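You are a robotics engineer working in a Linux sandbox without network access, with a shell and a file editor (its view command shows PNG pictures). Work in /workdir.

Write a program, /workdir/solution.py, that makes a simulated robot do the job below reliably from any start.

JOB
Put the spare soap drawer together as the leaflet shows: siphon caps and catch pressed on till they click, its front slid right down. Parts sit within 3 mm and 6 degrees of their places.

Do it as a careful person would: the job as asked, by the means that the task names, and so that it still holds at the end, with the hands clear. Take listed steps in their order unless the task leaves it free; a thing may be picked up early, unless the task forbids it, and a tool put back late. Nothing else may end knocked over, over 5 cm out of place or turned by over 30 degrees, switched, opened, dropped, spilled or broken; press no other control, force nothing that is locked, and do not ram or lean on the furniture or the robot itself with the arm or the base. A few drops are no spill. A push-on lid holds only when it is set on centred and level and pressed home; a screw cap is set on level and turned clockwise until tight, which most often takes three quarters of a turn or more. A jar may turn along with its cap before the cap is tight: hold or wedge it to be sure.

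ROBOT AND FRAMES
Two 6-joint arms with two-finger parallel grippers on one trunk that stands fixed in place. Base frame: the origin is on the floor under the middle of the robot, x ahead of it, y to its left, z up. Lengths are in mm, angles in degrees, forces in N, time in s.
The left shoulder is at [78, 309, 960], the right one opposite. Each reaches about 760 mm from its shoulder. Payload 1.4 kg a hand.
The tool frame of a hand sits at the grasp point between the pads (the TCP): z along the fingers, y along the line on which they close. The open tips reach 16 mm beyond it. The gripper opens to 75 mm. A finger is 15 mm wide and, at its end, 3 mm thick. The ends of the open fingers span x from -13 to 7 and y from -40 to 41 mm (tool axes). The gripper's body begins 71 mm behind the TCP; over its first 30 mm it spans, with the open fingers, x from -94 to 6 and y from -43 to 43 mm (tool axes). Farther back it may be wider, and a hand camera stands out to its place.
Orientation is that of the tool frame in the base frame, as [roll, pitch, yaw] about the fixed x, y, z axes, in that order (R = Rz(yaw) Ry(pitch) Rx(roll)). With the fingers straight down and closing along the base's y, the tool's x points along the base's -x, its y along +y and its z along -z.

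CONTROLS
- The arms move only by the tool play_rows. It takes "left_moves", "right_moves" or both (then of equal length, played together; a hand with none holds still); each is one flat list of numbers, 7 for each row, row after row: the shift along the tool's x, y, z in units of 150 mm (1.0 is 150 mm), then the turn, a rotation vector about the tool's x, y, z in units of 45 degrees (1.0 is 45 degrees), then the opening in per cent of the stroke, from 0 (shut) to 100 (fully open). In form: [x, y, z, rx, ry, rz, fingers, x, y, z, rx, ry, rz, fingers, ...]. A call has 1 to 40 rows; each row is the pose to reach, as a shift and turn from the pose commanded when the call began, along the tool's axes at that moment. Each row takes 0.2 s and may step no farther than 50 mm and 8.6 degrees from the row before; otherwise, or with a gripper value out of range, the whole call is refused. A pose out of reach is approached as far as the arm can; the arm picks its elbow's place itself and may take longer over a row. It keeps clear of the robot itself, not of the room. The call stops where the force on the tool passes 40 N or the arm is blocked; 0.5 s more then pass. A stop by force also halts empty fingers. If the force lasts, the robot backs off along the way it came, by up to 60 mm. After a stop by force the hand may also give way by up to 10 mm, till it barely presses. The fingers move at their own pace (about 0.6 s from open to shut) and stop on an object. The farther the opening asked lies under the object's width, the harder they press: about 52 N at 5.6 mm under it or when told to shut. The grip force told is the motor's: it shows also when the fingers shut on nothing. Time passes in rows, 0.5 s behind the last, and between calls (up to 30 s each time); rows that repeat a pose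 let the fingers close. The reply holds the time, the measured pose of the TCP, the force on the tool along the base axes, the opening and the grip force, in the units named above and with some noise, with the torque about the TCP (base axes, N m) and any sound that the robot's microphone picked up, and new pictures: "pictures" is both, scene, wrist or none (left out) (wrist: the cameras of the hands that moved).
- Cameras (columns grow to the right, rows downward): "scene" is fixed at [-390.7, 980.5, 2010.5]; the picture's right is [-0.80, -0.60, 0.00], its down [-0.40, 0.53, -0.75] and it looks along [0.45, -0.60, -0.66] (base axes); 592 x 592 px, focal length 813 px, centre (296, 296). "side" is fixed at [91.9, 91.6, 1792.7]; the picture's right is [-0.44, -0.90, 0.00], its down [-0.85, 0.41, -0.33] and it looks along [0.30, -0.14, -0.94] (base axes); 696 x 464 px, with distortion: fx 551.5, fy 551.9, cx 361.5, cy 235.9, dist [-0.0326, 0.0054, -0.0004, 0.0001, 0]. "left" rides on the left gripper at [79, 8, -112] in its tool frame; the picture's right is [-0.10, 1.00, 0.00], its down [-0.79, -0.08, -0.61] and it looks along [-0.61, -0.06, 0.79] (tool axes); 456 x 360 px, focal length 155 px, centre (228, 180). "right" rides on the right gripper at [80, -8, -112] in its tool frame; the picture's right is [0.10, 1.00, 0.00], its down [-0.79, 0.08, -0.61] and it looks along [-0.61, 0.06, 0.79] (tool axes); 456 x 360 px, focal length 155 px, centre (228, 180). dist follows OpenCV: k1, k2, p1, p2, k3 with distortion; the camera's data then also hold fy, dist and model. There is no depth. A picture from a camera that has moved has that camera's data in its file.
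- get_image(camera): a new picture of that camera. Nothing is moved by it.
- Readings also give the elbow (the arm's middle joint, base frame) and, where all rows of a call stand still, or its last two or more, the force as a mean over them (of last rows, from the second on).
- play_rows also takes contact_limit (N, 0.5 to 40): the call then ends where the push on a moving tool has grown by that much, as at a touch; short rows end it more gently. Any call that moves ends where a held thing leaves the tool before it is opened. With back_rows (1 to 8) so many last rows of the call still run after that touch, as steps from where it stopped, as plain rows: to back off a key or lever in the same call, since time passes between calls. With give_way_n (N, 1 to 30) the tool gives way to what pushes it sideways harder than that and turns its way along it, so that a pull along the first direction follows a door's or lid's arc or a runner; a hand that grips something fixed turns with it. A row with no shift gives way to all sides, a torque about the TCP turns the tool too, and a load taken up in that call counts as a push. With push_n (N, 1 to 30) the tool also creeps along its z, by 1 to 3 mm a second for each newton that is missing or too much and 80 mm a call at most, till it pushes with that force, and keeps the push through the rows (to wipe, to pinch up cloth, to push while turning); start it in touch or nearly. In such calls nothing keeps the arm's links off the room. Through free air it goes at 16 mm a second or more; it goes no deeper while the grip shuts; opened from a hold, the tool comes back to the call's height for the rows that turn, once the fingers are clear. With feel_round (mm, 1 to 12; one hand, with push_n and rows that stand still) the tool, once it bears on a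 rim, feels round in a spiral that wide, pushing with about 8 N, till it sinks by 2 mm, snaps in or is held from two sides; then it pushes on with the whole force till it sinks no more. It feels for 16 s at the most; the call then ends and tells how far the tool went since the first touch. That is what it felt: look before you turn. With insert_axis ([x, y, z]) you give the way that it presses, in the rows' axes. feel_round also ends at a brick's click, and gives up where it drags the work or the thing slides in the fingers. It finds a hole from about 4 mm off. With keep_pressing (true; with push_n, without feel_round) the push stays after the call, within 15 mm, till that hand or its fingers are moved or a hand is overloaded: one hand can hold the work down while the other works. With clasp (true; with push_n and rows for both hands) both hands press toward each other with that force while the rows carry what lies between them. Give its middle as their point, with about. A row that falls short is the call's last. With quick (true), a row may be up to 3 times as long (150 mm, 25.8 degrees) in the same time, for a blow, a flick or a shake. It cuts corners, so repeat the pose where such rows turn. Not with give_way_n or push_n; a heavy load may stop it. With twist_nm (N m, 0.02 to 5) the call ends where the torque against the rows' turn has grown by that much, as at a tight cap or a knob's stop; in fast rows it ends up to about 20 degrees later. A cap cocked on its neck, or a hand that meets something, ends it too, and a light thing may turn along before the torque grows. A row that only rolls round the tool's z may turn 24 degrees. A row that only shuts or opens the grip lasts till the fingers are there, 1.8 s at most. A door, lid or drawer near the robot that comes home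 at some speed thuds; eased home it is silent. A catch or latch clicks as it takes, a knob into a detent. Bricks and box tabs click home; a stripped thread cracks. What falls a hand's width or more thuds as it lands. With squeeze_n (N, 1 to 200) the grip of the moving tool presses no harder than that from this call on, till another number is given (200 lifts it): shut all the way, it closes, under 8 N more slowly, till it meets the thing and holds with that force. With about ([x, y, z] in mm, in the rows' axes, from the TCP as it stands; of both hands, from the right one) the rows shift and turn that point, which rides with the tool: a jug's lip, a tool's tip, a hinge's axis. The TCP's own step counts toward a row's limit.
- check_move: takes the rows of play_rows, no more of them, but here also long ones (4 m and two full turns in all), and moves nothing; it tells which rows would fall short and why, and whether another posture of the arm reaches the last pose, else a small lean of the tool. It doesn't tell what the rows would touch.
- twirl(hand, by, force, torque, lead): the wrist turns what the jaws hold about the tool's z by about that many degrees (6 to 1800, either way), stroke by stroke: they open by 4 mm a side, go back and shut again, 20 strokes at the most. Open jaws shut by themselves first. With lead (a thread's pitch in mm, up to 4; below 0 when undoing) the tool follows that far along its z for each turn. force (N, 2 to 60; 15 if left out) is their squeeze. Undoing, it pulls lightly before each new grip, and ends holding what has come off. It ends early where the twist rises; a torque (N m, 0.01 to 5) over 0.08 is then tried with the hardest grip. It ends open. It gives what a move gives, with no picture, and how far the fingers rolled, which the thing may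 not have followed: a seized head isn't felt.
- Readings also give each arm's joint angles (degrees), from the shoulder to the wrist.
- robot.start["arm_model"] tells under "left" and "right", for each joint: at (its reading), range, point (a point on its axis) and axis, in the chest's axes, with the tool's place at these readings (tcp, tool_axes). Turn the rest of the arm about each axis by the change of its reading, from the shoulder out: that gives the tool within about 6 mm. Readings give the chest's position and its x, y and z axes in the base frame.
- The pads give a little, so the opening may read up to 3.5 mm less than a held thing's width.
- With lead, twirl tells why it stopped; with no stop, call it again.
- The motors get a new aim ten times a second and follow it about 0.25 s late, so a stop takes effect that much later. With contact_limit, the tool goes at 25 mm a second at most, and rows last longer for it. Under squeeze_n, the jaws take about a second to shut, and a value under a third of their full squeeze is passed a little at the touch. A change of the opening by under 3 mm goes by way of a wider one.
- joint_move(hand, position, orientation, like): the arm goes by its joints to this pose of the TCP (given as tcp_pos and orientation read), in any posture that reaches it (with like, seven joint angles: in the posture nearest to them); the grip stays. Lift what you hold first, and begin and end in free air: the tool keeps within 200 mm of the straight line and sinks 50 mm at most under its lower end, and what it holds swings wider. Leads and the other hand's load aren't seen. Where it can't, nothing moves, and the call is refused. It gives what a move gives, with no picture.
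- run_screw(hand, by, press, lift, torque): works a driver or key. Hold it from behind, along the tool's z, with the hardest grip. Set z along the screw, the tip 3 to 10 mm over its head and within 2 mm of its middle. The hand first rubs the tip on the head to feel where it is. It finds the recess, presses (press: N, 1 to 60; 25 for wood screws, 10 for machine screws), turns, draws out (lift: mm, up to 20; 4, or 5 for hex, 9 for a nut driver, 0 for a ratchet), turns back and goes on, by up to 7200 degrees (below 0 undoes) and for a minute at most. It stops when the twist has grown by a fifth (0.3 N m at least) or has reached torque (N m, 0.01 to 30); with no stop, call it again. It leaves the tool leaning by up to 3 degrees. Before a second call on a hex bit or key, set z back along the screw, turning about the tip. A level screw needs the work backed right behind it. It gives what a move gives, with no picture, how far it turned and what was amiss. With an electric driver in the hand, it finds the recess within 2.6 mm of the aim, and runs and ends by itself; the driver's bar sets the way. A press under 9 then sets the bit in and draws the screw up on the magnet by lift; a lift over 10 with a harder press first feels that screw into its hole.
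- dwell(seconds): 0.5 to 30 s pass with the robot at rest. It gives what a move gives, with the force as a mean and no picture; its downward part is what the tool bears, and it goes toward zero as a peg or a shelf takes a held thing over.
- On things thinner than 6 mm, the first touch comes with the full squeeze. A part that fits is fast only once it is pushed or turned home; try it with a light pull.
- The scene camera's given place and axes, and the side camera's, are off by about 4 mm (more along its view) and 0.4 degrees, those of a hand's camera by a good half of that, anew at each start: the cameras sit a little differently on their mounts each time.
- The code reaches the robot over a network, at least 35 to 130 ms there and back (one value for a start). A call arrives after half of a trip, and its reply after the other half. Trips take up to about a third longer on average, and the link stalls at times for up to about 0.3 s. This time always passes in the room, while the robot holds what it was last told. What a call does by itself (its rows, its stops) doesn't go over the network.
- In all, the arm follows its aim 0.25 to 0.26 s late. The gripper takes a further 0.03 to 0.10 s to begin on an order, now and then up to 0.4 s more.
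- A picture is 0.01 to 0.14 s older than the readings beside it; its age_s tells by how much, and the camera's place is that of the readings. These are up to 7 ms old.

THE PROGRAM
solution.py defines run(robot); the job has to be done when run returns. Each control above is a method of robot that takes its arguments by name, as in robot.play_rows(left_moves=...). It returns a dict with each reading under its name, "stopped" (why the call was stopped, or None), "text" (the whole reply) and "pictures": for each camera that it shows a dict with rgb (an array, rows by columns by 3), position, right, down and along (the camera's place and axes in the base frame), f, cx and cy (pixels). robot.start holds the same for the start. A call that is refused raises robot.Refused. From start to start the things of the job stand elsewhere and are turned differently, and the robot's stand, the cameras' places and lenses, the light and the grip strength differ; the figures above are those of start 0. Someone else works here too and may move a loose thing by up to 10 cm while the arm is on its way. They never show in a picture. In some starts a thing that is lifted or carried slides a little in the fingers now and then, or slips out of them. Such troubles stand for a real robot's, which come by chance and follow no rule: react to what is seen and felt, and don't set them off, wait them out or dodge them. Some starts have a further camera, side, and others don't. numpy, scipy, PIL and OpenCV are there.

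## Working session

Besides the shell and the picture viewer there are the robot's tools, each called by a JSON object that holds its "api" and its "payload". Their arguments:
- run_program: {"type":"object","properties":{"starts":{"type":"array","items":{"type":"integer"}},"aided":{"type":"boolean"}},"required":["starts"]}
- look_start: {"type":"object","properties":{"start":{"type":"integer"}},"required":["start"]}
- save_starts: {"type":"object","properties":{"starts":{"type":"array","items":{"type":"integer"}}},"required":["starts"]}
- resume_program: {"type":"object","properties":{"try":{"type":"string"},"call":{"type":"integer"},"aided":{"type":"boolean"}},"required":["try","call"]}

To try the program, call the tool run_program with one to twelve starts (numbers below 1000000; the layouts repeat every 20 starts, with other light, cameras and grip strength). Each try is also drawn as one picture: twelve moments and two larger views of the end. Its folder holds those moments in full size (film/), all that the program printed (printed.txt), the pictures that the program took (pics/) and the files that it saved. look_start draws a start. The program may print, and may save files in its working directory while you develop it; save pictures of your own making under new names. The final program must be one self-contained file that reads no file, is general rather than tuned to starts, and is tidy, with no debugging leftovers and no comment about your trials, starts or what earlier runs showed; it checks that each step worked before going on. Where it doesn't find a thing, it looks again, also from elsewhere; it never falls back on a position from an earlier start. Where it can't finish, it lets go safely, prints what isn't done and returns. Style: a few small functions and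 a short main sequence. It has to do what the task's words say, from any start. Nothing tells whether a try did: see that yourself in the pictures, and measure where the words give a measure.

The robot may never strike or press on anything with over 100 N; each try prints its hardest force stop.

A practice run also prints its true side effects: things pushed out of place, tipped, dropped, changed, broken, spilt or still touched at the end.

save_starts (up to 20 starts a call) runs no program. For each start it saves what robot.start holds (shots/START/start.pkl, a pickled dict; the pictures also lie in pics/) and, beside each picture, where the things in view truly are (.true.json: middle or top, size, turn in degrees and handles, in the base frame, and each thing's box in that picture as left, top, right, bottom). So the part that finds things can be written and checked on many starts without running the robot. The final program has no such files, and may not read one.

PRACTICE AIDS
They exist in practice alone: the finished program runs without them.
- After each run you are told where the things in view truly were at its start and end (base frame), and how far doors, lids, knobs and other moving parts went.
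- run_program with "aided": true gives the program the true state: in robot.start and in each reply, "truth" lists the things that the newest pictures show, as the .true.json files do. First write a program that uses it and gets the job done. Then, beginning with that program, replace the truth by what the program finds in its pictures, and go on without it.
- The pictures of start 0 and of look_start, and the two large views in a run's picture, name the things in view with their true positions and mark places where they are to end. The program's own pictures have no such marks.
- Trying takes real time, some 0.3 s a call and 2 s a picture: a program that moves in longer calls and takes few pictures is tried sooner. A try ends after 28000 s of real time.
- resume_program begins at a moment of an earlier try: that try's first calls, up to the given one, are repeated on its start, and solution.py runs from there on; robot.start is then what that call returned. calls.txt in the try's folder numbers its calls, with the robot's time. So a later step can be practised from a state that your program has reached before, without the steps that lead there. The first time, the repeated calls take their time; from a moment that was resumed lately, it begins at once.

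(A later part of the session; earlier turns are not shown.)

{"api": "run_program", "payload": {"starts": [6000,6002,6004,6005,6007,6010,6011,6015,6016,6017,6019,6013], "aided": true}}

```text
start 6000: the program ran to its end; ended at 1209 s after 676 calls; force stops 0; side effects: none; picture: runs/029_start6000/film.png
truly, at the start (base frame, mm): softener cover middle [441.0, 189.0, 751.0], turned -112.0 degrees; liquid flap middle [535.0, 120.0, 767.0], turned -90.0 degrees; lint comb middle [535.0, 195.0, 767.0], turned -90.0 degrees; drawer front middle [478.0, -385.0, 769.0], turned 46.0 degrees; blue siphon cap middle [534.0, -294.0, 764.0], turned 83.0 degrees; green siphon cap middle [490.0, -280.0, 764.0], turned -90.0 degrees; release catch middle [415.0, -287.0, 739.0], turned -90.0 degrees
truly, at the end (base frame, mm): softener cover middle [524.0, -133.0, 790.0], turned -89.0 degrees; liquid flap middle [460.0, -101.0, 771.0], turned -89.0 degrees; lint comb middle [459.0, 19.0, 771.0], turned -89.0 degrees; drawer front middle [488.0, -208.0, 770.0], turned -89.0 degrees; blue siphon cap middle [523.0, -105.0, 772.0], turned 97.0 degrees; green siphon cap middle [523.0, -20.0, 772.0], turned -60.0 degrees; release catch middle [522.0, 33.0, 794.0], turned -91.0 degrees

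start 6002: the program ran to its end; ended at 690 s after 401 calls; force stops 0; side effects: none; picture: runs/029_start6002/film.png
truly, at the start (base frame, mm): softener cover middle [262.0, 68.0, 741.0], turned 81.0 degrees; liquid flap middle [435.0, 120.0, 767.0], turned -90.0 degrees; lint comb middle [435.0, 195.0, 767.0], turned -90.0 degrees; drawer front middle [383.0, -377.0, 769.0], turned 98.0 degrees; blue siphon cap middle [455.0, -280.0, 764.0], turned -90.0 degrees; green siphon cap middle [390.0, -280.0, 764.0], turned -90.0 degrees; release catch middle [317.0, -280.0, 739.0], turned 144.0 degrees; spare soap drawer middle [385.0, -72.0, 762.0], turned -90.0 degrees; dark work board middle [385.0, -80.0, 734.0], turned -90.0 degrees; drawer leaflet middle [658.0, -27.0, 853.0], turned -88.0 degrees
truly, at the end (base frame, mm): softener cover middle [422.0, -134.0, 790.0], turned -90.0 degrees; liquid flap middle [360.0, -101.0, 771.0], turned -90.0 degrees; lint comb middle [358.0, 19.0, 771.0], turned -90.0 degrees; drawer front middle [384.0, -377.0, 769.0], turned 98.0 degrees; blue siphon cap middle [422.0, -105.0, 772.0], turned -60.0 degrees; green siphon cap middle [422.0, -20.0, 772.0], turned 1.0 degrees; release catch middle [397.0, -319.0, 739.0], turned 141.0 degrees; spare soap drawer middle [386.0, -72.0, 762.0], turned -90.0 degrees; dark work board middle [385.0, -80.0, 734.0], turned -90.0 degrees
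Stopped: no grasp brings the catch to its place. Not fitted: catch, front

start 6004: the program ran to its end; ended at 839 s after 516 calls; force stops 0; side effects: none; picture: runs/029_start6004/film.png
truly, at the start (base frame, mm): softener cover middle [335.0, 277.0, 740.0], turned -64.0 degrees; liquid flap middle [385.0, 120.0, 767.0], turned -90.0 degrees; lint comb middle [385.0, 195.0, 767.0], turned -90.0 degrees; drawer front middle [335.0, -364.0, 769.0], turned -90.0 degrees; blue siphon cap middle [405.0, -280.0, 764.0], turned -90.0 degrees; green siphon cap middle [340.0, -280.0, 764.0], turned -90.0 degrees; release catch middle [295.0, -274.0, 739.0], turned 143.0 degrees; spare soap drawer middle [335.0, -72.0, 762.0], turned -90.0 degrees; dark work board middle [335.0, -80.0, 734.0], turned -90.0 degrees; drawer leaflet middle [613.0, -57.0, 853.0], turned -80.0 degrees
truly, at the end (base frame, mm): softener cover middle [377.0, -131.0, 790.0], turned -89.0 degrees; liquid flap middle [312.0, -99.0, 771.0], turned -89.0 degrees; lint comb middle [310.0, 21.0, 771.0], turned -89.0 degrees; drawer front middle [342.0, -206.0, 770.0], turned -89.0 degrees; blue siphon cap middle [376.0, -102.0, 772.0], turned -59.0 degrees; green siphon cap middle [374.0, -17.0, 772.0], turned -44.0 degrees; release catch middle [373.0, 36.0, 794.0], turned -90.0 degrees; spare soap drawer middle [339.0, -69.0, 762.0], turned -89.0 degrees; dark work board middle [335.0, -80.0, 734.0], turned -90.0 degrees

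start 6005: the program ran to its end; ended at 980 s after 598 calls; force stops 0; side effects: none; picture: runs/029_start6005/film.png
truly, at the start (base frame, mm): softener cover middle [504.0, 384.0, 734.0], turned 163.0 degrees; liquid flap middle [485.0, 220.0, 767.0], turned -90.0 degrees; lint comb middle [485.0, 295.0, 767.0], turned -90.0 degrees; drawer front middle [435.0, -264.0, 769.0], turned -90.0 degrees; blue siphon cap middle [488.0, -200.0, 764.0], turned -48.0 degrees; green siphon cap middle [440.0, -180.0, 764.0], turned -90.0 degrees; release catch middle [365.0, -186.0, 739.0], turned -90.0 degrees
truly, at the end (base frame, mm): softener cover middle [473.0, -35.0, 790.0], turned -90.0 degrees; liquid flap middle [409.0, -1.0, 771.0], turned -90.0 degrees; lint comb middle [410.0, 120.0, 771.0], turned -90.0 degrees; drawer front middle [436.0, -108.0, 770.0], turned -90.0 degrees; blue siphon cap middle [473.0, -5.0, 772.0], turned -30.0 degrees; green siphon cap middle [473.0, 80.0, 772.0], turned -60.0 degrees; release catch middle [473.0, 132.0, 794.0], turned -89.0 degrees

start 6007: the program ran to its end; ended at 969 s after 560 calls; force stops 0; side effects: none; picture: runs/029_start6007/film.png
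truly, at the start (base frame, mm): softener cover middle [468.0, 407.0, 741.0], turned 165.0 degrees; liquid flap middle [435.0, 270.0, 767.0], turned -90.0 degrees; lint comb middle [435.0, 345.0, 767.0], turned -90.0 degrees; drawer front middle [392.0, -230.0, 769.0], turned -147.0 degrees; blue siphon cap middle [455.0, -130.0, 764.0], turned -90.0 degrees; green siphon cap middle [390.0, -130.0, 764.0], turned -90.0 degrees; release catch middle [315.0, -136.0, 739.0], turned -90.0 degrees; spare soap drawer middle [385.0, 79.0, 762.0], turned -90.0 degrees; dark work board middle [385.0, 70.0, 734.0], turned -90.0 degrees; drawer leaflet middle [661.0, 62.0, 853.0], turned -85.0 degrees
truly, at the end (base frame, mm): softener cover middle [424.0, 16.0, 790.0], turned -90.0 degrees; liquid flap middle [360.0, 50.0, 771.0], turned -90.0 degrees; lint comb middle [359.0, 170.0, 771.0], turned -90.0 degrees; drawer front middle [388.0, -57.0, 770.0], turned -90.0 degrees; blue siphon cap middle [423.0, 46.0, 772.0], turned -76.0 degrees; green siphon cap middle [423.0, 131.0, 772.0], turned -61.0 degrees; release catch middle [423.0, 183.0, 794.0], turned -89.0 degrees; spare soap drawer middle [387.0, 79.0, 762.0], turned -90.0 degrees; dark work board middle [385.0, 70.0, 734.0], turned -90.0 degrees

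start 6010: the program ran to its end; ended at 926 s after 522 calls; force stops 0; side effects: none; picture: runs/029_start6010/film.png
truly, at the start (base frame, mm): softener cover middle [432.0, 218.0, 740.0], turned -22.0 degrees; liquid flap middle [485.0, 70.0, 767.0], turned -90.0 degrees; lint comb middle [485.0, 145.0, 767.0], turned -90.0 degrees; drawer front middle [435.0, -414.0, 769.0], turned -90.0 degrees; blue siphon cap middle [505.0, -330.0, 764.0], turned -90.0 degrees; green siphon cap middle [412.0, -334.0, 764.0], turned -76.0 degrees; release catch middle [365.0, -337.0, 739.0], turned -90.0 degrees
truly, at the end (base frame, mm): softener cover middle [473.0, -184.0, 790.0], turned -90.0 degrees; liquid flap middle [410.0, -150.0, 771.0], turned -90.0 degrees; lint comb middle [410.0, -31.0, 771.0], turned -90.0 degrees; drawer front middle [436.0, -258.0, 770.0], turned -90.0 degrees; blue siphon cap middle [473.0, -155.0, 772.0], turned -75.0 degrees; green siphon cap middle [473.0, -70.0, 772.0], turned -39.0 degrees; release catch middle [473.0, -18.0, 794.0], turned -90.0 degrees; spare soap drawer middle [436.0, -122.0, 762.0], turned -90.0 degrees; dark work board middle [435.0, -130.0, 734.0], turned -90.0 degrees

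start 6011: the program ran to its end; ended at 1048 s after 596 calls; force stops 0; side effects: none; picture: runs/029_start6011/film.png
truly, at the start (base frame, mm): softener cover middle [270.0, 316.0, 747.0], turned -74.0 degrees; liquid flap middle [385.0, 220.0, 767.0], turned -90.0 degrees; lint comb middle [385.0, 295.0, 767.0], turned -90.0 degrees; drawer front middle [342.0, -264.0, 769.0], turned 96.0 degrees; blue siphon cap middle [405.0, -180.0, 764.0], turned -90.0 degrees; green siphon cap middle [340.0, -180.0, 764.0], turned -90.0 degrees; release catch middle [278.0, -176.0, 739.0], turned 171.0 degrees; spare soap drawer middle [335.0, 28.0, 762.0], turned -90.0 degrees; dark work board middle [335.0, 20.0, 734.0], turned -90.0 degrees
truly, at the end (base frame, mm): softener cover middle [373.0, -34.0, 790.0], turned -90.0 degrees; liquid flap middle [309.0, 0.0, 771.0], turned -90.0 degrees; lint comb middle [309.0, 120.0, 771.0], turned -90.0 degrees; drawer front middle [336.0, -107.0, 770.0], turned -90.0 degrees; blue siphon cap middle [372.0, -5.0, 772.0], turned -60.0 degrees; green siphon cap middle [372.0, 80.0, 772.0], turned -76.0 degrees; release catch middle [372.0, 133.0, 794.0], turned -89.0 degrees

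start 6015: the program ran to its end; ended at 879 s after 513 calls; force stops 0; side effects: none; picture: runs/029_start6015/film.png
truly, at the start (base frame, mm): softener cover middle [285.0, 340.0, 751.0], turned -77.0 degrees; liquid flap middle [385.0, 270.0, 767.0], turned -90.0 degrees; lint comb middle [385.0, 345.0, 767.0], turned -90.0 degrees; drawer front middle [347.0, -240.0, 769.0], turned 84.0 degrees; blue siphon cap middle [405.0, -130.0, 764.0], turned -90.0 degrees; green siphon cap middle [359.0, -113.0, 764.0], turned 154.0 degrees; release catch middle [265.0, -136.0, 739.0], turned -90.0 degrees; spare soap drawer middle [335.0, 79.0, 762.0], turned -90.0 degrees; dark work board middle [335.0, 70.0, 734.0], turned -90.0 degrees; drawer leaflet middle [615.0, 114.0, 853.0], turned -102.0 degrees
truly, at the end (base frame, mm): softener cover middle [372.0, 16.0, 790.0], turned -90.0 degrees; liquid flap middle [308.0, 50.0, 771.0], turned -90.0 degrees; lint comb middle [309.0, 170.0, 771.0], turned -90.0 degrees; drawer front middle [336.0, -57.0, 770.0], turned -90.0 degrees; blue siphon cap middle [372.0, 46.0, 772.0], turned -75.0 degrees; green siphon cap middle [372.0, 131.0, 772.0], turned 171.0 degrees; release catch middle [372.0, 183.0, 794.0], turned -90.0 degrees; spare soap drawer middle [335.0, 79.0, 762.0], turned -90.0 degrees; dark work board middle [335.0, 70.0, 734.0], turned -90.0 degrees

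start 6016: the program ran to its end; ended at 1036 s after 637 calls; force stops 0; side effects: none; picture: runs/029_start6016/film.png
truly, at the start (base frame, mm): softener cover middle [230.0, 265.0, 749.0], turned -110.0 degrees; liquid flap middle [385.0, 220.0, 767.0], turned -90.0 degrees; lint comb middle [385.0, 295.0, 767.0], turned -90.0 degrees; drawer front middle [325.0, -283.0, 769.0], turned 89.0 degrees; blue siphon cap middle [405.0, -180.0, 764.0], turned -90.0 degrees; green siphon cap middle [340.0, -180.0, 764.0], turned -90.0 degrees; release catch middle [265.0, -186.0, 739.0], turned -90.0 degrees; spare soap drawer middle [335.0, 29.0, 762.0], turned -90.0 degrees; dark work board middle [335.0, 20.0, 734.0], turned -90.0 degrees; drawer leaflet middle [586.0, -56.0, 853.0], turned -95.0 degrees
truly, at the end (base frame, mm): softener cover middle [372.0, -34.0, 790.0], turned -90.0 degrees; liquid flap middle [309.0, 0.0, 771.0], turned -90.0 degrees; lint comb middle [309.0, 121.0, 771.0], turned -90.0 degrees; drawer front middle [337.0, -107.0, 770.0], turned -90.0 degrees; blue siphon cap middle [373.0, -4.0, 772.0], turned -74.0 degrees; green siphon cap middle [372.0, 81.0, 772.0], turned -60.0 degrees; release catch middle [372.0, 133.0, 794.0], turned -90.0 degrees
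truly, parts that move: brown mailer right inner wall turns from 90 (shut) to 0 (open) degrees: 0 at the start, 0 to 0 on the way, 0 at the end

start 6017: the program ran to its end; ended at 848 s after 507 calls; force stops 0; side effects: none; picture: runs/029_start6017/film.png
truly, at the start (base frame, mm): softener cover middle [344.0, 293.0, 750.0], turned -99.0 degrees; liquid flap middle [435.0, 220.0, 767.0], turned -90.0 degrees; lint comb middle [435.0, 295.0, 767.0], turned -90.0 degrees; drawer front middle [385.0, -264.0, 769.0], turned -90.0 degrees; blue siphon cap middle [455.0, -180.0, 764.0], turned -90.0 degrees; green siphon cap middle [363.0, -174.0, 764.0], turned 23.0 degrees; release catch middle [315.0, -187.0, 739.0], turned -90.0 degrees; spare soap drawer middle [385.0, 28.0, 762.0], turned -90.0 degrees; dark work board middle [385.0, 20.0, 734.0], turned -90.0 degrees; drawer leaflet middle [671.0, 26.0, 853.0], turned -101.0 degrees
truly, at the end (base frame, mm): softener cover middle [422.0, -34.0, 790.0], turned -90.0 degrees; liquid flap middle [359.0, 0.0, 771.0], turned -90.0 degrees; lint comb middle [358.0, 120.0, 771.0], turned -90.0 degrees; drawer front middle [385.0, -107.0, 770.0], turned -90.0 degrees; blue siphon cap middle [422.0, -4.0, 772.0], turned -58.0 degrees; green siphon cap middle [422.0, 81.0, 772.0], turned 52.0 degrees; release catch middle [422.0, 133.0, 794.0], turned -89.0 degrees

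start 6019: the program ran to its end; ended at 799 s after 484 calls; force stops 0; side effects: none; picture: runs/029_start6019/film.png
truly, at the start (base frame, mm): softener cover middle [282.0, 140.0, 750.0], turned -121.0 degrees; liquid flap middle [435.0, 120.0, 767.0], turned -90.0 degrees; lint comb middle [435.0, 195.0, 767.0], turned -90.0 degrees; drawer front middle [402.0, -377.0, 769.0], turned -58.0 degrees; blue siphon cap middle [455.0, -280.0, 764.0], turned -90.0 degrees; green siphon cap middle [390.0, -280.0, 764.0], turned -90.0 degrees; release catch middle [352.0, -262.0, 739.0], turned 109.0 degrees; spare soap drawer middle [385.0, -71.0, 762.0], turned -90.0 degrees; dark work board middle [385.0, -80.0, 734.0], turned -90.0 degrees; drawer leaflet middle [656.0, -23.0, 853.0], turned -96.0 degrees
truly, at the end (base frame, mm): softener cover middle [423.0, -136.0, 790.0], turned -90.0 degrees; liquid flap middle [359.0, -102.0, 771.0], turned -90.0 degrees; lint comb middle [359.0, 18.0, 771.0], turned -90.0 degrees; drawer front middle [386.0, -209.0, 770.0], turned -90.0 degrees; blue siphon cap middle [423.0, -106.0, 772.0], turned -59.0 degrees; green siphon cap middle [422.0, -21.0, 772.0], turned -44.0 degrees; release catch middle [422.0, 32.0, 794.0], turned -90.0 degrees; spare soap drawer middle [386.0, -72.0, 762.0], turned -90.0 degrees; dark work board middle [385.0, -80.0, 734.0], turned -90.0 degrees

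start 6013: the program ran to its end; ended at 2827 s after 1662 calls; force stops 0; side effects: none; picture: runs/029_start6013/film.png
truly, at the start (base frame, mm): softener cover middle [522.0, 287.0, 740.0], turned 122.0 degrees; liquid flap middle [485.0, 120.0, 767.0], turned -90.0 degrees; lint comb middle [485.0, 195.0, 767.0], turned -90.0 degrees; drawer front middle [435.0, -364.0, 769.0], turned -90.0 degrees; blue siphon cap middle [505.0, -280.0, 764.0], turned -90.0 degrees; green siphon cap middle [440.0, -280.0, 764.0], turned -90.0 degrees; release catch middle [389.0, -288.0, 739.0], turned 29.0 degrees
truly, at the end (base frame, mm): softener cover middle [473.0, -114.0, 790.0], turned -89.0 degrees; liquid flap middle [409.0, -82.0, 771.0], turned -88.0 degrees; lint comb middle [405.0, 39.0, 771.0], turned -88.0 degrees; drawer front middle [435.0, -362.0, 769.0], turned -90.0 degrees; blue siphon cap middle [472.0, -84.0, 772.0], turned -58.0 degrees; green siphon cap middle [470.0, 1.0, 772.0], turned -58.0 degrees; release catch middle [439.0, 244.0, 738.0], turned 35.0 degrees
Stopped: the catch would not go into its place. Not fitted: catch, front
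```

```bash
cd /workdir; cat src/f_plan.py src/g_steps.py
```

```text
# ---------------------------------------------------------------- planning

GAP = 6          # room between an open finger and the part
HEADROOM = 100   # height over the board at which things are carried
UNEVEN = [box(xs, ys, (-1, 20), SLATE) for xs, ys in (   # where the drawer and the parts' stands take up the board
    ((-80, 110), (-150, 150)), ((-85, 95), (-240, -165)), ((-90, -10), (160, 300)))]


class Scene:
    """What is known of the work."""

    def __init__(self):
        self.board, self.drawer, self.parts = Body(board_solids()), Body(drawer_solids()), make_parts()
        self.stands, self.surroundings = Body(stand_solids()), Body(surrounding_solids())
        self.bodies = [self.board, self.drawer, *self.parts, Body(PLINTH, np.eye(4)), self.stands]
        self.jostled = 0.1   # how far the drawer may shift on the board from one look to the next

    def begin(self, board):
        """Takes the board to lie in this pose, with the drawer on it and the plates in their holders."""
        self.board.T = self.drawer.T = self.stands.T = self.surroundings.T = board
        for part in self.parts:
            part.T = None if part.stands else board @ part.holder

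    def slots(self, part):
        """The poses of a part in its seat and, if it has one, in its holder."""
        return [self.drawer.T @ part.seat] + ([] if part.holder is None else [self.board.T @ part.holder])

    def follow_drawer(self):
        """Moves the seated parts along with the drawer."""
        for part in self.parts:
            if part.seated:
                part.T = self.drawer.T @ part.seat

    def obstacles(self, part):
        return [body for body in [self.surroundings] + self.bodies if body.T is not None and body is not part]


def aloft(scene, tool, points):
    """The tool's pose raised or lowered till the lowest of these points of it is at carrying height."""
    return raised(tool, scene.board.T[2, 3] + HEADROOM - apply(tool, points)[:, 2].min())


def strain(arm, tools):
    """How near the arm comes to its joints' limits at each tool pose; inf where it can't get there."""
    joints = arm.solve(tools)
    margin = np.nan_to_num(np.minimum(joints - arm.chain.range[:, 0], arm.chain.range[:, 1] - joints))
    margin[:, 2] -= 20   # near full stretch the elbow's last degrees give no reach
    return np.where(margin.min(1) > 4, (5 / np.maximum(margin, 1)).sum(1), np.inf)


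def spare_room(tool, width, bodies):
    """How much more room than it needs the open hand has among these bodies; below 0 if it does not fit."""
    (points, needed), spare = hand_points(width + 2 * GAP), np.inf
    for body in bodies:
        spare = min(spare, (body.clearance(apply(tool, points)) - needed).min())
        if spare < 0:
            break
    return spare


def holds(arm, part, T, grasps):
    """The ways for an arm to hold a part that stands at T: cost and tool pose for each of these grasps that works."""
    ways = [(grasp, T @ twin @ grasp.T) for grasp in grasps for twin in part.twins]
    ways = [(grasp, tool) for grasp, tool in ways if tool[2, 2] < -0.45]
    if not ways:
        return {}
    scene, tools, best = arm.scene, np.array([tool for _, tool in ways]), {}
    obstacles = [Body(part.solids, T)] + scene.obstacles(part)
    shunned = [body for body in obstacles if body is scene.stands or isinstance(body, Part) and not body.seated]
    lifted = raised(tools, scene.board.T[2, 3] + HEADROOM - apply(T, part.corners)[:, 2].min())
    costs = strain(arm, tools) + strain(arm, lifted) + 15 * (tools[:, 2, 0] + 0.1) ** 2
    for failed in part.failed:
        costs += 3 * np.exp(-(norm(change(failed, tools), axis=1) / 20) ** 2)
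    for i in np.argsort(costs)[:np.isfinite(costs).sum()]:
        grasp, tool = ways[i]
        if grasp not in best and spare_room(tool, grasp.width, obstacles) > 0:
            best[grasp] = costs[i] + grasp.cost + max(0, 5 - spare_room(tool, grasp.width, shunned)), tool
    return best


Move = namedtuple("Move", "cost arm grasp start end")


def best_move(arms, starts, ends, limit=np.inf):
    """The cheapest way to carry a part between two places, given each arm's holds at both; or None."""
    moves = [Move(start[grasp][0] + end[grasp][0], arm, grasp, start[grasp][1], end[grasp][1])
             for arm, start, end in zip(arms, starts, ends) for grasp in start if grasp in end]
    for move in sorted(moves, key=lambda move: move.cost):
        if move.cost < limit and all(tool[0, 3] > 340 or move.arm.reaches(*tool.flat) for tool in move[3:]):
            return move


def resting_places(scene, part, attitude):
    """Poses on the board or the bench where the part can rest in this attitude, clear of everything."""
    edges = np.concatenate([apply(body.T, wire(body.solids, 8)) for body in scene.obstacles(part)])
    body, outline, uneven = Body(part.solids), wire(part.solids, 20), Body(UNEVEN, scene.board.T)
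    for y in rng.uniform(-440, 440, 600):
        for x, yaw in rng.uniform((-150, 0), (120, 360), (150, 2)):
            body.T = scene.board.T @ pose((x, y, level_at(x, y)), (0, 0, yaw)) @ attitude
            if body.T[0, 3] > 280 and uneven.clearance(apply(body.T, outline)).min() > 0:
                if (body.clearance(edges[norm(edges - body.T[:3, 3], axis=1) < 130]) > 9).all():
                    yield body.T
                    break


def route(arms, part, goals, attitude):
    """The first move toward one of these poses, and whether it gets there or else to a stop for a new grasp."""
    grasps = part.grasps + part.rescues * part.fallen
    starts, ends = [holds(arm, part, part.T, grasps) for arm in arms], [{} for _ in arms]
    for T, (arm, end) in itertools.product(goals, zip(arms, ends)):
        end.update({grasp: way for grasp, way in holds(arm, part, T, grasps).items()
                    if grasp not in end or way[0] < end[grasp][0]})
    direct = best_move(arms, starts, ends)
    cost, best = (direct.cost, (direct, True)) if direct else (np.inf, None)
    useful = [grasp for grasp in grasps if any(grasp in ways for ways in starts + ends)]
    for count, T in enumerate(resting_places(arms[0].scene, part, attitude) if cost > 14 and part.stands else ()):
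        stops = [holds(arm, part, T, useful) for arm in arms]
        first = best_move(arms, starts, stops, cost - 4)
        second = first and best_move(arms, stops, ends, cost - 4 - first.cost)
        if second:
            cost, best = first.cost + second.cost + 4, (first, False)
        if count > np.clip(3 * cost, 40, 200):
            break
    if not best:
        raise Trouble(f"no grasp brings the {part.name} to its place")
    return best


def plan(arms, part):
    """The next move for a part, and whether it ends in the seat. A part that has fallen over is stood up first."""
    scene, standing = arms[0].scene, np.eye(4)
    if not part.fallen:
        return route(arms, part, [scene.drawer.T @ part.seat], standing)
    sides, shares = lying_poses(part)
    lying = sides[(np.log(shares) + 20 * sides[:, 2, :3] @ part.T[2, :3]).argmax()]
    return route(arms, part, itertools.islice(resting_places(scene, part, standing), 40), lying)[0], False


# ---------------------------------------------------------------- steps

# Where the hand goes to look for the board (x, y, yaw), and for parts (x, y from the board's middle, yaw, tilt).
LOOKOUTS = [(350, -120, 10), (320, -30, 15), (340, -220, 20), (360, -70, -10), (400, -100, 0), (280, -120, 0)]
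STATIONS = [((10, 210, 15, 10), (-30, 260, 0, -8), (0, 310, -35, 10)),
            ((30, 90, -25, 10), (-30, 60, -10, -8), (-50, 190, 10, 10)),
            ((30, 300, 30, 10), (-30, 370, 10, -8), (20, 400, -20, 10))]
OFFSETS = [(0, 0), (0, 0), (1.4, 0), (-1.4, 0), (0, 1.4), (0, -1.4), (2.8, 0), (-2.8, 0)]   # along the view, across it
SLIPS = [(0, (2, 0.5, 0.7, 0.3, 0.5, 0.3), 0),   # how far down a part has slid, the spreads about that, a handicap
         (6, (1.2, 0.5, 1.5, 0.5, 6, 0.5), 0.1),
         (0, (3, 0.5, 1, 0.5, 8, 0.5), 0.1)]


def watching(x, y, z, yaw, tilt=10):
    """A tool pose with the fingers down, tilted a little ahead, and the camera looking that way."""
    return pose((x, y, z), (0, 0, yaw)) @ pose(turn=(0, 180 - tilt, 0))


def travel(arm, tool):
    """Goes over a tool pose at carrying height, unless the arm is over it already."""
    points = hand_points(75)[0]
    if arm.held:
        points = np.r_[points, apply(arm.grip, arm.held.corners)]
    if norm(np.delete(change(arm.T, tool), 2)) > 12:
        up, over = (aloft(arm.scene, T, points) for T in (arm.T, tool))
        if up[2, 3] > arm.T[2, 3] + 10:
            arm.go(up, 15)
        goal = raised(over, max(0, tool[2, 3] - over[2, 3]))
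        for T in arm.locate(np.linspace(arm.joints, arm.reach(goal), 9)[1:-1]):   # wide swings of the wrist would sag
            higher = aloft(arm.scene, T, points)
            if higher[2, 3] > T[2, 3] + 12:
                arm.go(higher)
        arm.go(goal)


def park(arm):
    goal = watching(260, 430 * arm.sign, 960, 25 * arm.sign)
    if norm(change(arm.T, goal)[:3]) > 60:
        with suppress(Trouble):
            if arm.scene.board.T is not None:
                travel(arm, goal)
        arm.go(goal, 35)


def find_board(arm):
    """Finds the board with the drawer on it. It lies level and square before the robot."""
    scene, whole = arm.scene, Body(board_solids() + drawer_solids())
    places = np.array(list(itertools.product(np.linspace(330, 490, 4), np.linspace(-130, 70, 5), [730])))
    seen = []
    for x, y, yaw in LOOKOUTS:
        arm.go(watching(x, y, 930, yaw))
        view = arm.view()
        view.scene = view.scene + [whole]
        lever = nudge_of(pose(view.T[:3, 3]), places.mean(0))
        spread = lever @ doubt(22, 22, 8, 3, 3, 3) @ lever.T
        share = best_fit([view], whole, pose(rng.normal(places, (10, 10, 0))), spread, 4)
        middle = arm.T[:3, 3] - (inv(whole.T) @ arm.T)[:3, 3]
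        debug("note", arm, what=f"board {share:.2f}")  #DEV
        if share > 0.65 or share > 0.48 and any(norm(middle - earlier) < 15 for earlier in seen):
            scene.begin(pose(middle))
            return arm.look()
        seen.append(middle)
    raise Trouble("the work board was not found")


def survey(arms, parts):
    """Looks for those of the parts whose place is unknown, from ever new sides."""
    for (attempt, stations), arm in itertools.product(enumerate(STATIONS), arms):
        missing, board, views = [part for part in parts if part.T is None], arm.scene.board.T, []
        if not missing:
            return
        arm.opening = 75
        for x, y, yaw, tilt in stations:
            arm.go(board @ watching(x, y * arm.sign, 165, yaw * arm.sign, tilt))
            views.append(arm.look())
            views[-1].scene = views[-1].scene + [arm.scene.surroundings]
        for part in missing:
            find(views, part, arm.scene, attempt)
        park(arm)


def confirm(arm, part):
    """Looks whether the part still is where it was."""
    view, before = arm.look(), part.T
    lever = nudge_of(pose(view.T[:3, 3]), before[:3, 3])
    spread = part.doubt + lever @ view.doubt @ lever.T
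    share = best_fit([view], part, [before], spread)
    if share < 0.6 and part.doubt is not FIXED:
        share = best_fit([view], part, [part.T, before, before], spread + LOOSE)
    debug("refit", None, view, part=part, shares=[share])  #DEV
    enough = 0.3 if part.doubt is FIXED else 0.44 if part.failed else 0.58
    if share < enough or norm(change(before, part.T)[:3]) > 15:
        raise Trouble("it is not where it was")


def sharpen(arm, part):
    """Improves the part's pose from close by, if enough of it can be seen."""
    view, before = arm.view(), part.T
    share = best_fit([view], part, [before], part.doubt / 9 + doubt(0.8, 0.8, 0.8, 0.2, 0.2, 0.2), 1)
    debug("look", arm, view, shares=[1, 1], miss=np.zeros(6), slack=0)  #DEV
    debug("refit", None, view, part=part, shares=[share], moved=change(before, part.T))  #DEV
    if share < 0.55:
        part.T = before


def check_grip(arm):
    """Looks how the held part sits in the fingers: much as it was gripped, slid down, or pivoted."""
    view, part, results = arm.look(), arm.held, []
    for slide, spreads, handicap in SLIPS:
        part.T = start = raised(arm.T @ arm.gripped, -slide)
        lever = nudge_of(upright(arm.T), start[:3, 3])
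        spread = lever @ doubt(*spreads) @ lever.T + doubt(0, 0, 0, 0, 0, 4 * part.clicks)   # round parts can spin
        share = fit([view], [part], {part: spread}, 1).shares[0]
        step = change(start, part.T)
        results.append((share - handicap - 0.01 * step @ inv(spread) @ step, handicap, inv(arm.T) @ part.T))
        shares = [share] if not handicap else shares + [share]  #DEV
    _, slipped, arm.grip = max(results, key=lambda result: result[0])
    which = [arm.grip is r[2] for r in results].index(True)  #DEV
    debug("grip", arm, slip=change(arm.gripped, arm.grip), wide=change(arm.gripped, results[1][2]), shares=shares, slid=which)  #DEV
    if slipped:
        arm.gripped = arm.grip
    arm.update()
    debug("refit", None, view, part=part, shares=[shares[which]])  #DEV


def pick(part, move):
    """Comes down on the part in the plane of the fingers, grips it and lifts it."""
    arm, tool = move.arm, inv(part.T) @ move.start
    up = (0, 0, 1) - move.start[2, 1] * move.start[:3, 1]
    clear = apply(part.T, part.corners)[:, 2].max() + 20 - move.start[2, 3]

    def path(height):
        return pose(up * height / up[2]) @ part.T @ tool

    arm.opening = min(75, move.grasp.width + 2 * GAP)
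    travel(arm, move.start)
    arm.go(path(clear + 20))
    confirm(arm, part)
    arm.go(path(clear + 2), 6)
    arm.settle(path(clear + 2), 1.2)
    if arm.lower(path, 5, stride=6) > 8:
        raise Trouble("a finger came down on something")
    sharpen(arm, part)
    arm.settle(path(4), 1)
    arm.lower(path, 0)
    arm.settle(path(0))
    if part.fallen:   # little of it stands out, so the fingers go down till they touch
        arm.lower(path, -7, 3, 2)
        arm.ease()
    off = change(np.eye(4), inv(path(0)) @ arm.T) * [1, 0, 1, 0, 1, 0]
    arm.set_opening(0)
    debug("shut", arm, off=off)  #DEV
    if not max(move.grasp.width - 4.5, 1.2) < arm.width < move.grasp.width + 1:
        raise Trouble("the fingers missed it")
    arm.held = part
    arm.grip = arm.gripped = inv(move.grasp.T @ pose(off[:3], off[3:]))
    arm.go(raised(arm.T, 30), 5)


def release(arm):
    """Lets go, draws the fingers back the way they taper, and lifts the hand."""
    arm.held = None
    arm.set_opening(arm.opening or min(75, arm.width + 1 + 2 * GAP))
    arm.go(arm.T @ pose((-7, 0, -20)), 5)
    arm.go(raised(arm.T, 28), 8)


def set_down(arm, place):
    """Puts the held part down in that pose."""
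    def path(height):
        return raised(place @ inv(arm.grip), height)

    travel(arm, path(0))
    arm.go(path(30), 15)
    check_grip(arm)
    arm.lower(path, -4, 3)
    arm.ease()
    part = arm.held
    release(arm)
    part.T = place


def insert(arm, seat):
    """Slides the held part down into its seat. Where it catches on the way, it is tried a little aside."""
    part, scene = arm.held, arm.scene
    place, aside = inv(scene.drawer.T) @ seat, (0, 0)

    def path(height):
        tool = scene.drawer.T @ place @ inv(arm.grip)
        return pose(upright(tool)[:3, :3] @ (*aside, height)) @ tool

    travel(arm, path(0))
    arm.go(path(part.stroke + 28), 15)
    check_grip(arm)
    arm.lower(path, part.stroke + 5)
    for aside in OFFSETS:
        arm.settle(path(part.stroke + 5), 0.8)
        check_grip(arm)
        arm.settle(path(part.stroke + 4), 0.3)
        scene.jostled = 1.5
        if arm.lower(path, -6, 5, 3) < part.stroke / 3 + 2:
            arm.lower(path, -10, part.push, 3)
        arm.ease()
        height = arm.T[2, 3] - path(0)[2, 3]
        debug("stop", arm, left=height, gap=change(path(0), arm.T), click=part.seated)  #DEV
        if part.seated if part.clicks else height < part.leeway:
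            return release(arm)
        arm.go(raised(arm.T, max(5, part.stroke + 8 - height)), 3)
    raise Trouble("it does not go in")


def check_seat(arm, part):
    """Looks whether the part has stayed in its seat."""
    view, scene = arm.look(), arm.scene
    share = best_fit([view], part, [scene.drawer.T @ part.seat], doubt(1, 1, 1, 1, 1, 1))
    debug("refit", None, view, part=part, shares=[share])  #DEV
    debug("seated", arm, off=change(scene.drawer.T @ part.seat, part.T))  #DEV
    part.seated, scene.jostled = part.seated or share > 0.45, 0.5
    if not part.seated:
        raise Trouble("it is not seen in its place")


def recover(arm, origin):
    """Frees the hand after a mishap. A loose part that it still holds goes back to where it came from."""
    for place in (origin, origin, None):
        with suppress(Trouble):
            arm.ease()
            loose = arm.held and arm.width > 1 and not arm.held.seated
            return set_down(arm, place) if loose and place is not None else release(arm)


def assemble(arms, part):
    """Brings one part into its seat, by way of a stop where it needs a new grasp."""
    for _ in range(9):
        arms[0].scene.follow_drawer()
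        for arm in arms:
            park(arm)
        survey(arms, [part])
        if part.seated:
            return
        if part.T is None:
            raise Trouble(f"the {part.name} was not found")
        move, last = plan(arms, part)
        debug("plan", move.arm, name=part.name, last=last, cost=move.cost)  #DEV
        origin, end = (tool @ inv(move.grasp.T) for tool in (move.start, move.end))
        try:
            pick(part, move)
            if last:
                insert(move.arm, end)
                check_seat(move.arm, part)
            else:
                set_down(move.arm, end)
                part.doubt = STANDING
        except Trouble as trouble:
            debug("trouble", move.arm, why=str(trouble))  #DEV
            recover(move.arm, origin)
            part.failed.append(move.start)
            part.T = None
            arms = sorted(arms, key=lambda arm: arm is not move.arm)
    raise Trouble(f"the {part.name} would not go into its place")


def run(robot):
    robot = Spy(robot)  #DEV
    scene = Scene()
    arms = [Arm(robot, side, scene) for side in ("right", "left")]
    try:
        park(arms[1])
        find_board(arms[0])
        survey(arms, scene.parts)
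        for part in scene.parts:
            assemble(arms, part)
    except Trouble as trouble:
        print(f"Stopped: {trouble}. Not fitted:", ", ".join(part.name for part in scene.parts if not part.seated))
    except Exception: print(traceback.format_exc())  #DEV
    finally: dump()  #DEV
    for arm in arms:
        with suppress(Trouble):
            park(arm)
```

```bash
cd /workdir; cat dev/lg.py dev/pl.py dev/vw.py dev/pre.py; ls runs/029_start6002 runs/029_start6013; ls src; wc src/*
```

```text
from h import *
import re
def f(x,n=1): return '['+' '.join(f'{v:.{n}f}' for v in np.ravel(x))+']'
def show(run,s,level=0,lo=0,hi=1e9):
    L=log(run,s);print('== start',s,'t',round([e['t'] for e in L if e.get('t')][-1]),'cpu',round([e['cpu'] for e in L if e.get('cpu')][-1]));line=''
    for i,e in enumerate(L):
        k=e['kind']
        if not lo<=i<=hi: continue
        if k=='plan': print(line);line=f"#{i} {e['name'][:5]} {e['side'][0]}{e['cost']:.0f}{'' if e['last'] else ' STOP'}:"
        elif k=='look' and (level>0 or e['slack']>1): line+=f" L{i}{f(e['shares'])}{f(e['miss'][:3])}"+(f"!{e['slack']}" if e['slack']>1 else '')
        elif k=='refit' and (level>0 or e['shares'][0]<.55): line+=f" r{i}:{e['shares'][0]:.2f}"
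        elif k=='find' and (level>0 or e['share']>.3): line+=f" F{i}{e['part'][:5]}:{e['share']:.2f}"+(f"?{e['unsure']:.2f}" if e.get('unsure',0)>.7 else '')+('' if e['pT'] is None or e['pT'][2,2]>.9995 else f"t{np.degrees(np.arccos(e['pT'][2,2])):.0f}")
        elif k=='shut' and level>0: line+=f" w{e['width']}"
        elif k=='settle' and (norm(e['gap'][:3])>2.5 or level>0 and e['steps']==6): line+=f" U{i}{f(e['gap'][:3])}"
        elif k=='grip' and (level>0 or abs(e['slip'][[0,2,4]]).max()>2 or e.get('slid')): line+=f" {'gGP'[int(e.get('slid',0))]}{i}{f(e['slip'][[0,2,4]])}"+(f"{f(e['wide'][[0,2,4]])}{f(e['shares'],2)}" if level>0 else '')
        elif k=='stop': line+=f" s{i}:{e['left']:.1f}"+('*' if e['click'] else '')
        elif k=='seated' and (level>0 or abs(e['off']).max()>1.5): line+=f" seat{f(e['off'][:3])}"
        elif k=='trouble': line+=f" TROUBLE{i} {e['why'][:90]}"
        elif k=='note': line+=f" <{i} {e['what']}>"
        elif k=='play':
            if level>1: line+=f"\n  {i} c{e['call']} {f(e['T'][:3,3])} F{f(e['force'],0)} w{e['width']} {e['text'][:60] if level>2 else ''}"
            for w in re.findall(r'click|thud|crack|out of reach|left the|slid|slip',e['text']): line+=f" ({w}{i})"
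    print(line)
if __name__=='__main__':
    a=sys.argv[1:]
    for s in (a[1].split(',') if len(a)>1 and a[1]!='*' else [d.split('start')[-1] for d in sorted(glob.glob(f'/workdir/runs/{int(a[0]):03d}_*'))]): show(int(a[0]),int(s),*map(int,a[2:]))
from h import *
from lg import f
run,s,a,b=map(int,sys.argv[1:5]);L=log(run,s);step=int(sys.argv[5]) if len(sys.argv)>5 else 1
for j in range(a,b):
    e=L[j];k=e['kind']
    if k=='play':
        if (j-a)%step==0 or j>b-4: print(j,f(e['T'][:3,3]),f(e['force'],0),f(e['lag']),e['width'],(e['stopped'] or '')[:300] and e['text'][60:330])
    elif k=='look': print(j,k,f(e['shares']),f(e['miss']),f(e['joints'],0),f(e['T'][:3,2],2))
    elif k=='refit': print(j,k,f(e['pT'][:3,3]),f(e['pT'][:3,2],2),f(e['shares'],2))
    elif k=='grip': print(j,k,f(e['slip']),f(e['wide']),f(e['shares'],2))
    elif k=='stop': print(j,k,round(e['left'],1),f(e['gap']),e['click'])
    else: print(j,k)
from h import *
PARTS={p.name:p for p in make_parts()};BS,DS=board_solids(),drawer_solids()
RINGS=True
def mkview(L,i):
    """view of log entry i (look or refit) with its scene"""
    e=L[i];j=i
    while L[j]['kind']!='look': j-=1
    a=L[j];sc=[];v=View(dict(rgb=e['rgb'],f=e['f'],cx=e['centre'][0],cy=e['centre'][1]),e['cam'],sc);v.named={}
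    P=e["poses"];P=P[:10]+P[11:] if len(P)>12 and P[10][0]==3 and P[11][0]==4 else P;P=P[:9]+P[10:12] if len(P)>11 and P[9][0]==1 else P[:11];poses=[p for p in P if p[1] is not None];n=len(poses)
    for k,(name,T) in enumerate(poses):
        S=BS if k==0 else DS if k==1 else finger_solids(a['width'],1 if a['side']=='right' else -1) if k==n-2 else palm_solids(a["width"]) if k==n-1 else PARTS[name].solids
        sc.append(Body(S,T));v.named[name]=sc[-1]
    if RINGS: sc.insert(-2,Body(stand_solids(),sc[0].T))
    v.a=a;v.e=e
    return v
def crop(L,i,k=4,size=110,raw=False):
    v=mkview(L,i);e=L[i];b=v.named.get(e.get('part') or v.a['held'])
    if size>=360: im=draw(v,[] if raw else [v.scene[0],v.scene[1]]+v.scene[2:-2],k,gamma=.8)
    else:
        c=v.project(apply(b.T,b.corners).mean(0)) if b else v.project(v.a['T'][:3,3]);im=draw(v,[] if raw else ([b] if b else [])+[v.scene[1]],k,(c[0],c[1],size,size),gamma=.8)
    cv2.putText(im,str(i),(3,14),0,.5,(255,255,0));return im
if __name__=='__main__':
    a=sys.argv[1:];run=int(a[0]);k,size,n=int(a[1]),int(a[2]),int(a[3]);ims=[]
    for x in a[4:]:
        s,ii=x.split(':');L=log(run,s)
        for i in ii.split(','): ims.append(crop(L,int(i.rstrip('r')),k,size,i.endswith('r')))
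    save('a.png',grid(ims,n))
import pickle, time, traceback, re as _re
LOG=[];TRUTH={};LAST={}
TN={'green cap':'green siphon cap','blue cap':'blue siphon cap','cover':'softener cover','comb':'lint comb','flap':'liquid flap','catch':'release catch','front':'drawer front'}
TC={'green cap':((0,0,34.5),0),'blue cap':((0,0,34.5),0),'catch':((11.5,0,9),0),'flap':((0,0,37),90),'comb':((0,0,37),90),'cover':((0,0,14),0),'front':((0,0,39),0)}
def truepose(name,t):
    T=pose(t['centre'],(0,0,t['yaw']+TC[name][1]))@pose(-np.array(TC[name][0]))
    if t['tilt']==0: T[2,3]=t['foot_top_z'][0]
    return T
class Spy:
    def __init__(s,r): s.r=r;s.start=r.start;s.Refused=r.Refused;s.n=0;s.see(r.start);LOG.append(dict(kind='start',start=r.start))
    def see(s,r):
        t=r.get('truth')
        if t:
            for x in (t if isinstance(t,list) else t.get('things',[])): TRUTH[x['name']]=x
        LAST['truth']=t;LAST['t']=r.get('t',LAST.get('t'));LAST['call']=s.n
    def __getattr__(s,n):
        def f(**k):
            s.n+=1;r=getattr(s.r,n)(**k);s.see(r)
            if n=='get_image' and 'heard' in r['text']: LOG.append(dict(kind='note',what='IMG '+r['text'][r['text'].index('heard'):][:30]))
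            return r
        return f
def debug(kind,arm=None,view=None,**k):
    e=dict(kind=kind,t=LAST.get('t'),call=LAST.get('call'),cpu=time.process_time())
    if arm is not None: e.update(side=arm.side,T=arm.T,force=arm.force,width=arm.width,held=arm.held and arm.held.name,grip=arm.grip,lag=np.array(arm.aim-arm.joints),joints=arm.joints,error=arm.error.copy(),mount=getattr(arm,'mount',None))
    if view is not None:
        e.update(cam=view.T,rgb=view.rgb,f=view.f,centre=view.centre,truth=LAST.get('truth'),poses=[(getattr(b,'name',len(b.solids)),b.T) for b in view.scene])
    if 'reply' in k:
        r=k.pop('reply');e.update(stopped=r['stopped'],text=' '.join(l for l in r['text'].split('\n') if not _re.match(r'(left_|right_|chest|t:|truth)',l))[:500])
    if 'part' in k: k['pT']=k['part'].T;k['part']=k['part'].name
    e.update(k);LOG.append(e)
def dump(): pickle.dump(LOG,open('log.pkl','wb'))
runs/029_start6002:
calls.txt
film
film.png
log.pkl
pics
printed.txt
solution.py

runs/029_start6013:
calls.txt
film
film.png
log.pkl
pics
printed.txt
solution.py
a_geometry.py
b_models.py
c_vision.py
c_zfind.py
d_chain.py
e_arm.py
f_plan.py
g_steps.py
  127   666  5088 src/a_geometry.py
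  167  1278  8537 src/b_models.py
  174  1361 10812 src/c_vision.py
  214  1609 12311 src/c_zfind.py
   35   214  1787 src/d_chain.py
  198  1150  9861 src/e_arm.py
  138   980  7174 src/f_plan.py
  281  1476 11705 src/g_steps.py
 1334  8734 67275 total
```

```bash
cd /workdir/dev; python lg.py 29
```

```text
== start 6000 t 1209 cpu 249
 <2 board 0.75> F10green:0.71 F11blue :0.73 F13catch:0.77 F14front:0.83 F23cover:0.98t7
#26 green r5: s103:-1.5* r108:0.50
#114 blue  r4: s184:-1.6*
#195 cover l4 STOP:
#247 cover r4: s319:0.7 seat[1.5 0.9 -0.0]
#330 comb l4: s404:0.2
#414 flap l11: s498:0.2
#509 catch r4 STOP:
#564 catch l7: r568:0.21 TROUBLE569 it is not where it was F583catch:0.81
#586 catch l7: s649:0.7* TROUBLE652 out of reach
#660 front r5 STOP:
#707 front r5: r738:0.49 G750[-3.5 5.8 -2.8] s787:10.3
== start 6002 t 690 cpu 143
 <3 board 0.73> F11green:0.73 F12blue :0.77 F14catch:0.89 F15front:0.88 F24cover:0.96t13
#27 green r4: s104:-0.5*
#115 blue  r3: s192:-0.1*
#202 cover r5: s277:-0.9
#287 comb l3: s370:0.4
#380 flap l4: s457:-0.1
#468 catch r5: r472:0.00 TROUBLE473 it is not where it was F487catch:0.93t178
== start 6004 t 839 cpu 156
 <2 board 0.90> F10green:0.78 F11blue :0.77 F13catch:0.94 F14front:0.83 F23cover:0.96t6
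#26 green r3: s92:-0.5*
#103 blue  r3: s180:-1.7*
#190 cover l8: L193[0.9 0.5][1.5 2.6 -0.1]!3 G227[0.6 4.6 -4.1] s275:-1.1 TROUBLE278 out of reach F293cover:0.74t3
#296 comb l3: s360:7.1
#370 flap l4: s446:-0.4
#457 catch r8: s509:-1.2*
#520 front r5: s574:55.5 s591:55.8 s630:1.5
== start 6005 t 980 cpu 182
 <3 board 0.76> F11green:0.69 F12blue :0.69 F14catch:0.88 F15front:0.86 F24cover:0.94
#27 green r7: s107:0.2*
#118 blue  r4: s192:-0.3*
#203 cover l5 STOP:
#253 cover l7: L256[0.9 0.3][-3.0 2.1 -1.1]!6 s334:0.2
#344 comb l3: s420:0.3
#429 flap l4: s506:-0.2
#517 catch l9: g551[-2.4 0.5 -0.1] g562[-2.7 0.7 -0.1] s577:7.5 g586[-2.5 0.6 -0.0] s600:6.9 g607[-2.6 0.6 -0.1] s623:-1.6*
#633 front r5: s705:1.8
== start 6007 t 969 cpu 191
 <3 board 0.81> F11green:0.75 F12blue :0.80 F14catch:0.91 F15front:0.82 F24cover:0.94t11
#27 green l5: s105:-0.1*
#115 blue  r4: s188:0.6*
#199 cover l4 STOP: (left the228) TROUBLE229 stopped in row 7 (left hand): the held thing left the tool; the commanded pose is now the  F243cover:0.96
#246 cover l4: s322:7.2 s359:-1.1
#369 comb l3: s443:-0.0
#452 flap l3: s527:0.1
#537 catch l9: s596:-0.1*
#605 front r5: s678:1.6
== start 6010 t 926 cpu 189
 <2 board 0.82> F10green:0.64 F11blue :0.86 F13catch:0.93 F14front:0.89 F23cover:0.98t8
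#26 green r4: s100:0.3*
#111 blue  r4: s184:0.7*
#194 cover l3 STOP:
#245 cover r4: s319:-0.2
#329 comb l4: s409:6.0
#419 flap r11: s486:0.3
#495 catch r6: s546:-1.6*
#556 front r5: s631:1.2
== start 6011 t 1048 cpu 199
 <3 board 0.78> F11green:0.77 F12blue :0.76 F14catch:0.86 F15front:0.85 F24cover:0.97t7
#27 green r4: s106:0.1*
#117 blue  r3: s194:-0.3*
#205 cover l5: s283:-1.4
#293 comb l3: s366:-0.2
#375 flap l3: s442:0.3
#452 catch r7 STOP:
#505 catch r7: s567:-1.2*
#577 front r6 STOP:
#627 front r5: s706:1.1
== start 6013 t 2821 cpu 535
 <2 board 0.80> F10green:0.71 F11blue :0.80 F13catch:0.84 F14front:0.84?0.83 F23cover:0.96t5 F33front:0.81
#36 green r4: s117:-0.9*
#128 blue  r4: s204:-1.4*
#215 cover l4 STOP: L218[0.9 0.3][-2.4 5.2 -0.1]!6 (left the246) TROUBLE247 stopped in row 3 (left hand): the held thing left the tool; the commanded pose is now the  F260cover:0.95t5
#263 cover l5 STOP: L266[0.8 0.3][-3.4 3.9 -1.8]!6 U273[1.3 0.8 2.0]
#317 cover r4: s393:-0.3
#403 comb l4: s483:0.1
#494 flap l8: s574:-0.6
#585 catch r11 STOP:
#643 catch l5: L646[0.8 0.7][5.0 0.4 10.9]!3 U661[0.8 0.1 -4.8] TROUBLE662 the hand is caught on something F676catch:0.82
#679 catch l8: U699[0.2 0.0 -3.6] G708[-3.7 4.8 -7.4] s751:-8.5 s766:16.3 s792:-9.1 U800[0.7 -0.5 2.4] r803:0.49 s831:-0.1 s874:-1.1 s904:-9.1 r915:0.49 s937:-9.1 r944:0.51 s974:-8.9 TROUBLE976 it does not go in F989catch:0.62
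#992 catch l7: r996:0.39 TROUBLE997 it is not where it was F1011catch:0.54
#1014 catch l5: r1018:0.52 r1029:0.37 r1051:0.47 G1062[1.5 6.3 1.7] r1063:0.54 s1106:-7.6 r1116:0.48 s1161:-7.8 r1170:0.48 s1208:-7.9 r1216:0.46 s1254:-7.9 r1263:0.43 s1301:-7.9 P1309[10.2 0.0 10.4] r1310:0.52 s1331:-8.8 r1339:0.41 s1352:-13.5 g1359[2.7 -0.4 0.1] r1360:0.50 s1382:-9.0 TROUBLE1384 it does not go in G1391[-2.1 6.9 -6.6] r1392:0.48 F1411catch:0.52
#1414 catch l6: r1418:0.33 TROUBLE1419 it is not where it was F1433catch:0.58
#1436 catch l19 STOP: L1468[0.9 0.4][0.3 -1.4 -0.8]!2 r1470:0.53
#1486 catch l4: r1490:0.48 r1503:0.32 P1521[-2.2 -0.2 -4.3] r1530:0.39 s1540:6.5 r1550:0.39 s1579:-1.9 r1589:0.49 s1621:-0.8 r1628:0.46 s1660:-1.6 r1669:0.51 s1704:-1.5 r1715:0.48 s1749:-1.7 r1757:0.48 s1785:-1.8 r1793:0.50 s1812:7.5 TROUBLE1814 it does not go in g1820[3.7 0.3 -0.0] r1821:0.47 F1842catch:0.52
#1845 catch l9: r1849:0.52 r1860:0.49 TROUBLE1870 the fingers missed it
== start 6015 t 879 cpu 161
 <3 board 0.75> F11green:0.70 F12blue :0.83 F14catch:0.86 F15front:0.81 F24cover:0.97t7
#27 green l4: s96:-0.9*
#106 blue  r4: s174:-0.1*
#185 cover l4: s256:0.7
#267 comb l3: s335:0.4
#344 flap l3: s419:-0.5
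#429 catch l4: g459[-2.9 -0.2 0.0] r460:0.49 P470[-1.7 0.3 3.9] s483:-0.0*
#492 front r5 STOP:
#540 front r5: s620:1.4
== start 6016 t 1036 cpu 207
 <3 board 0.81> F11green:0.78 F12blue :0.70 F14catch:0.79 F15front:0.74 F24cover:0.97t21
#27 green r4: s101:-0.8*
#112 blue  r3: s181:-0.8*
#192 cover l13 STOP:
#241 cover l4: s314:7.9 s350:-1.7
#361 comb l3: s436:0.5
#445 flap l3: s530:-0.4
#540 catch l6: s601:-0.4*
#610 front r5 STOP:
#663 front r6: s743:1.2
== start 6017 t 848 cpu 141
 <3 board 0.78> F11green:0.66 F12blue :0.83 F14catch:0.87 F15front:0.87 F24cover:0.97t7
#27 green r5: s107:0.7*
#118 blue  r4: s196:-0.1*
#207 cover l5: s281:-0.7
#291 comb l3: s376:-0.6
#385 flap l3: s466:-0.4
#477 catch l7: P509[0.9 -0.4 0.7] s530:0.5*
#539 front r5: s616:1.3
== start 6019 t 799 cpu 138
 <2 board 0.82> F10green:0.76 F11blue :0.84 F13catch:0.88 F14front:0.82 F23cover:0.96t16
#26 green r4: s99:-1.2*
#110 blue  r3: s180:-1.1*
#191 cover l9: G219[1.7 2.5 -0.4] s263:-0.6
#273 comb l3: s348:0.9
#358 flap l4: s439:0.1
#449 catch r11: s507:-0.6*
#517 front r5: s593:0.1
```

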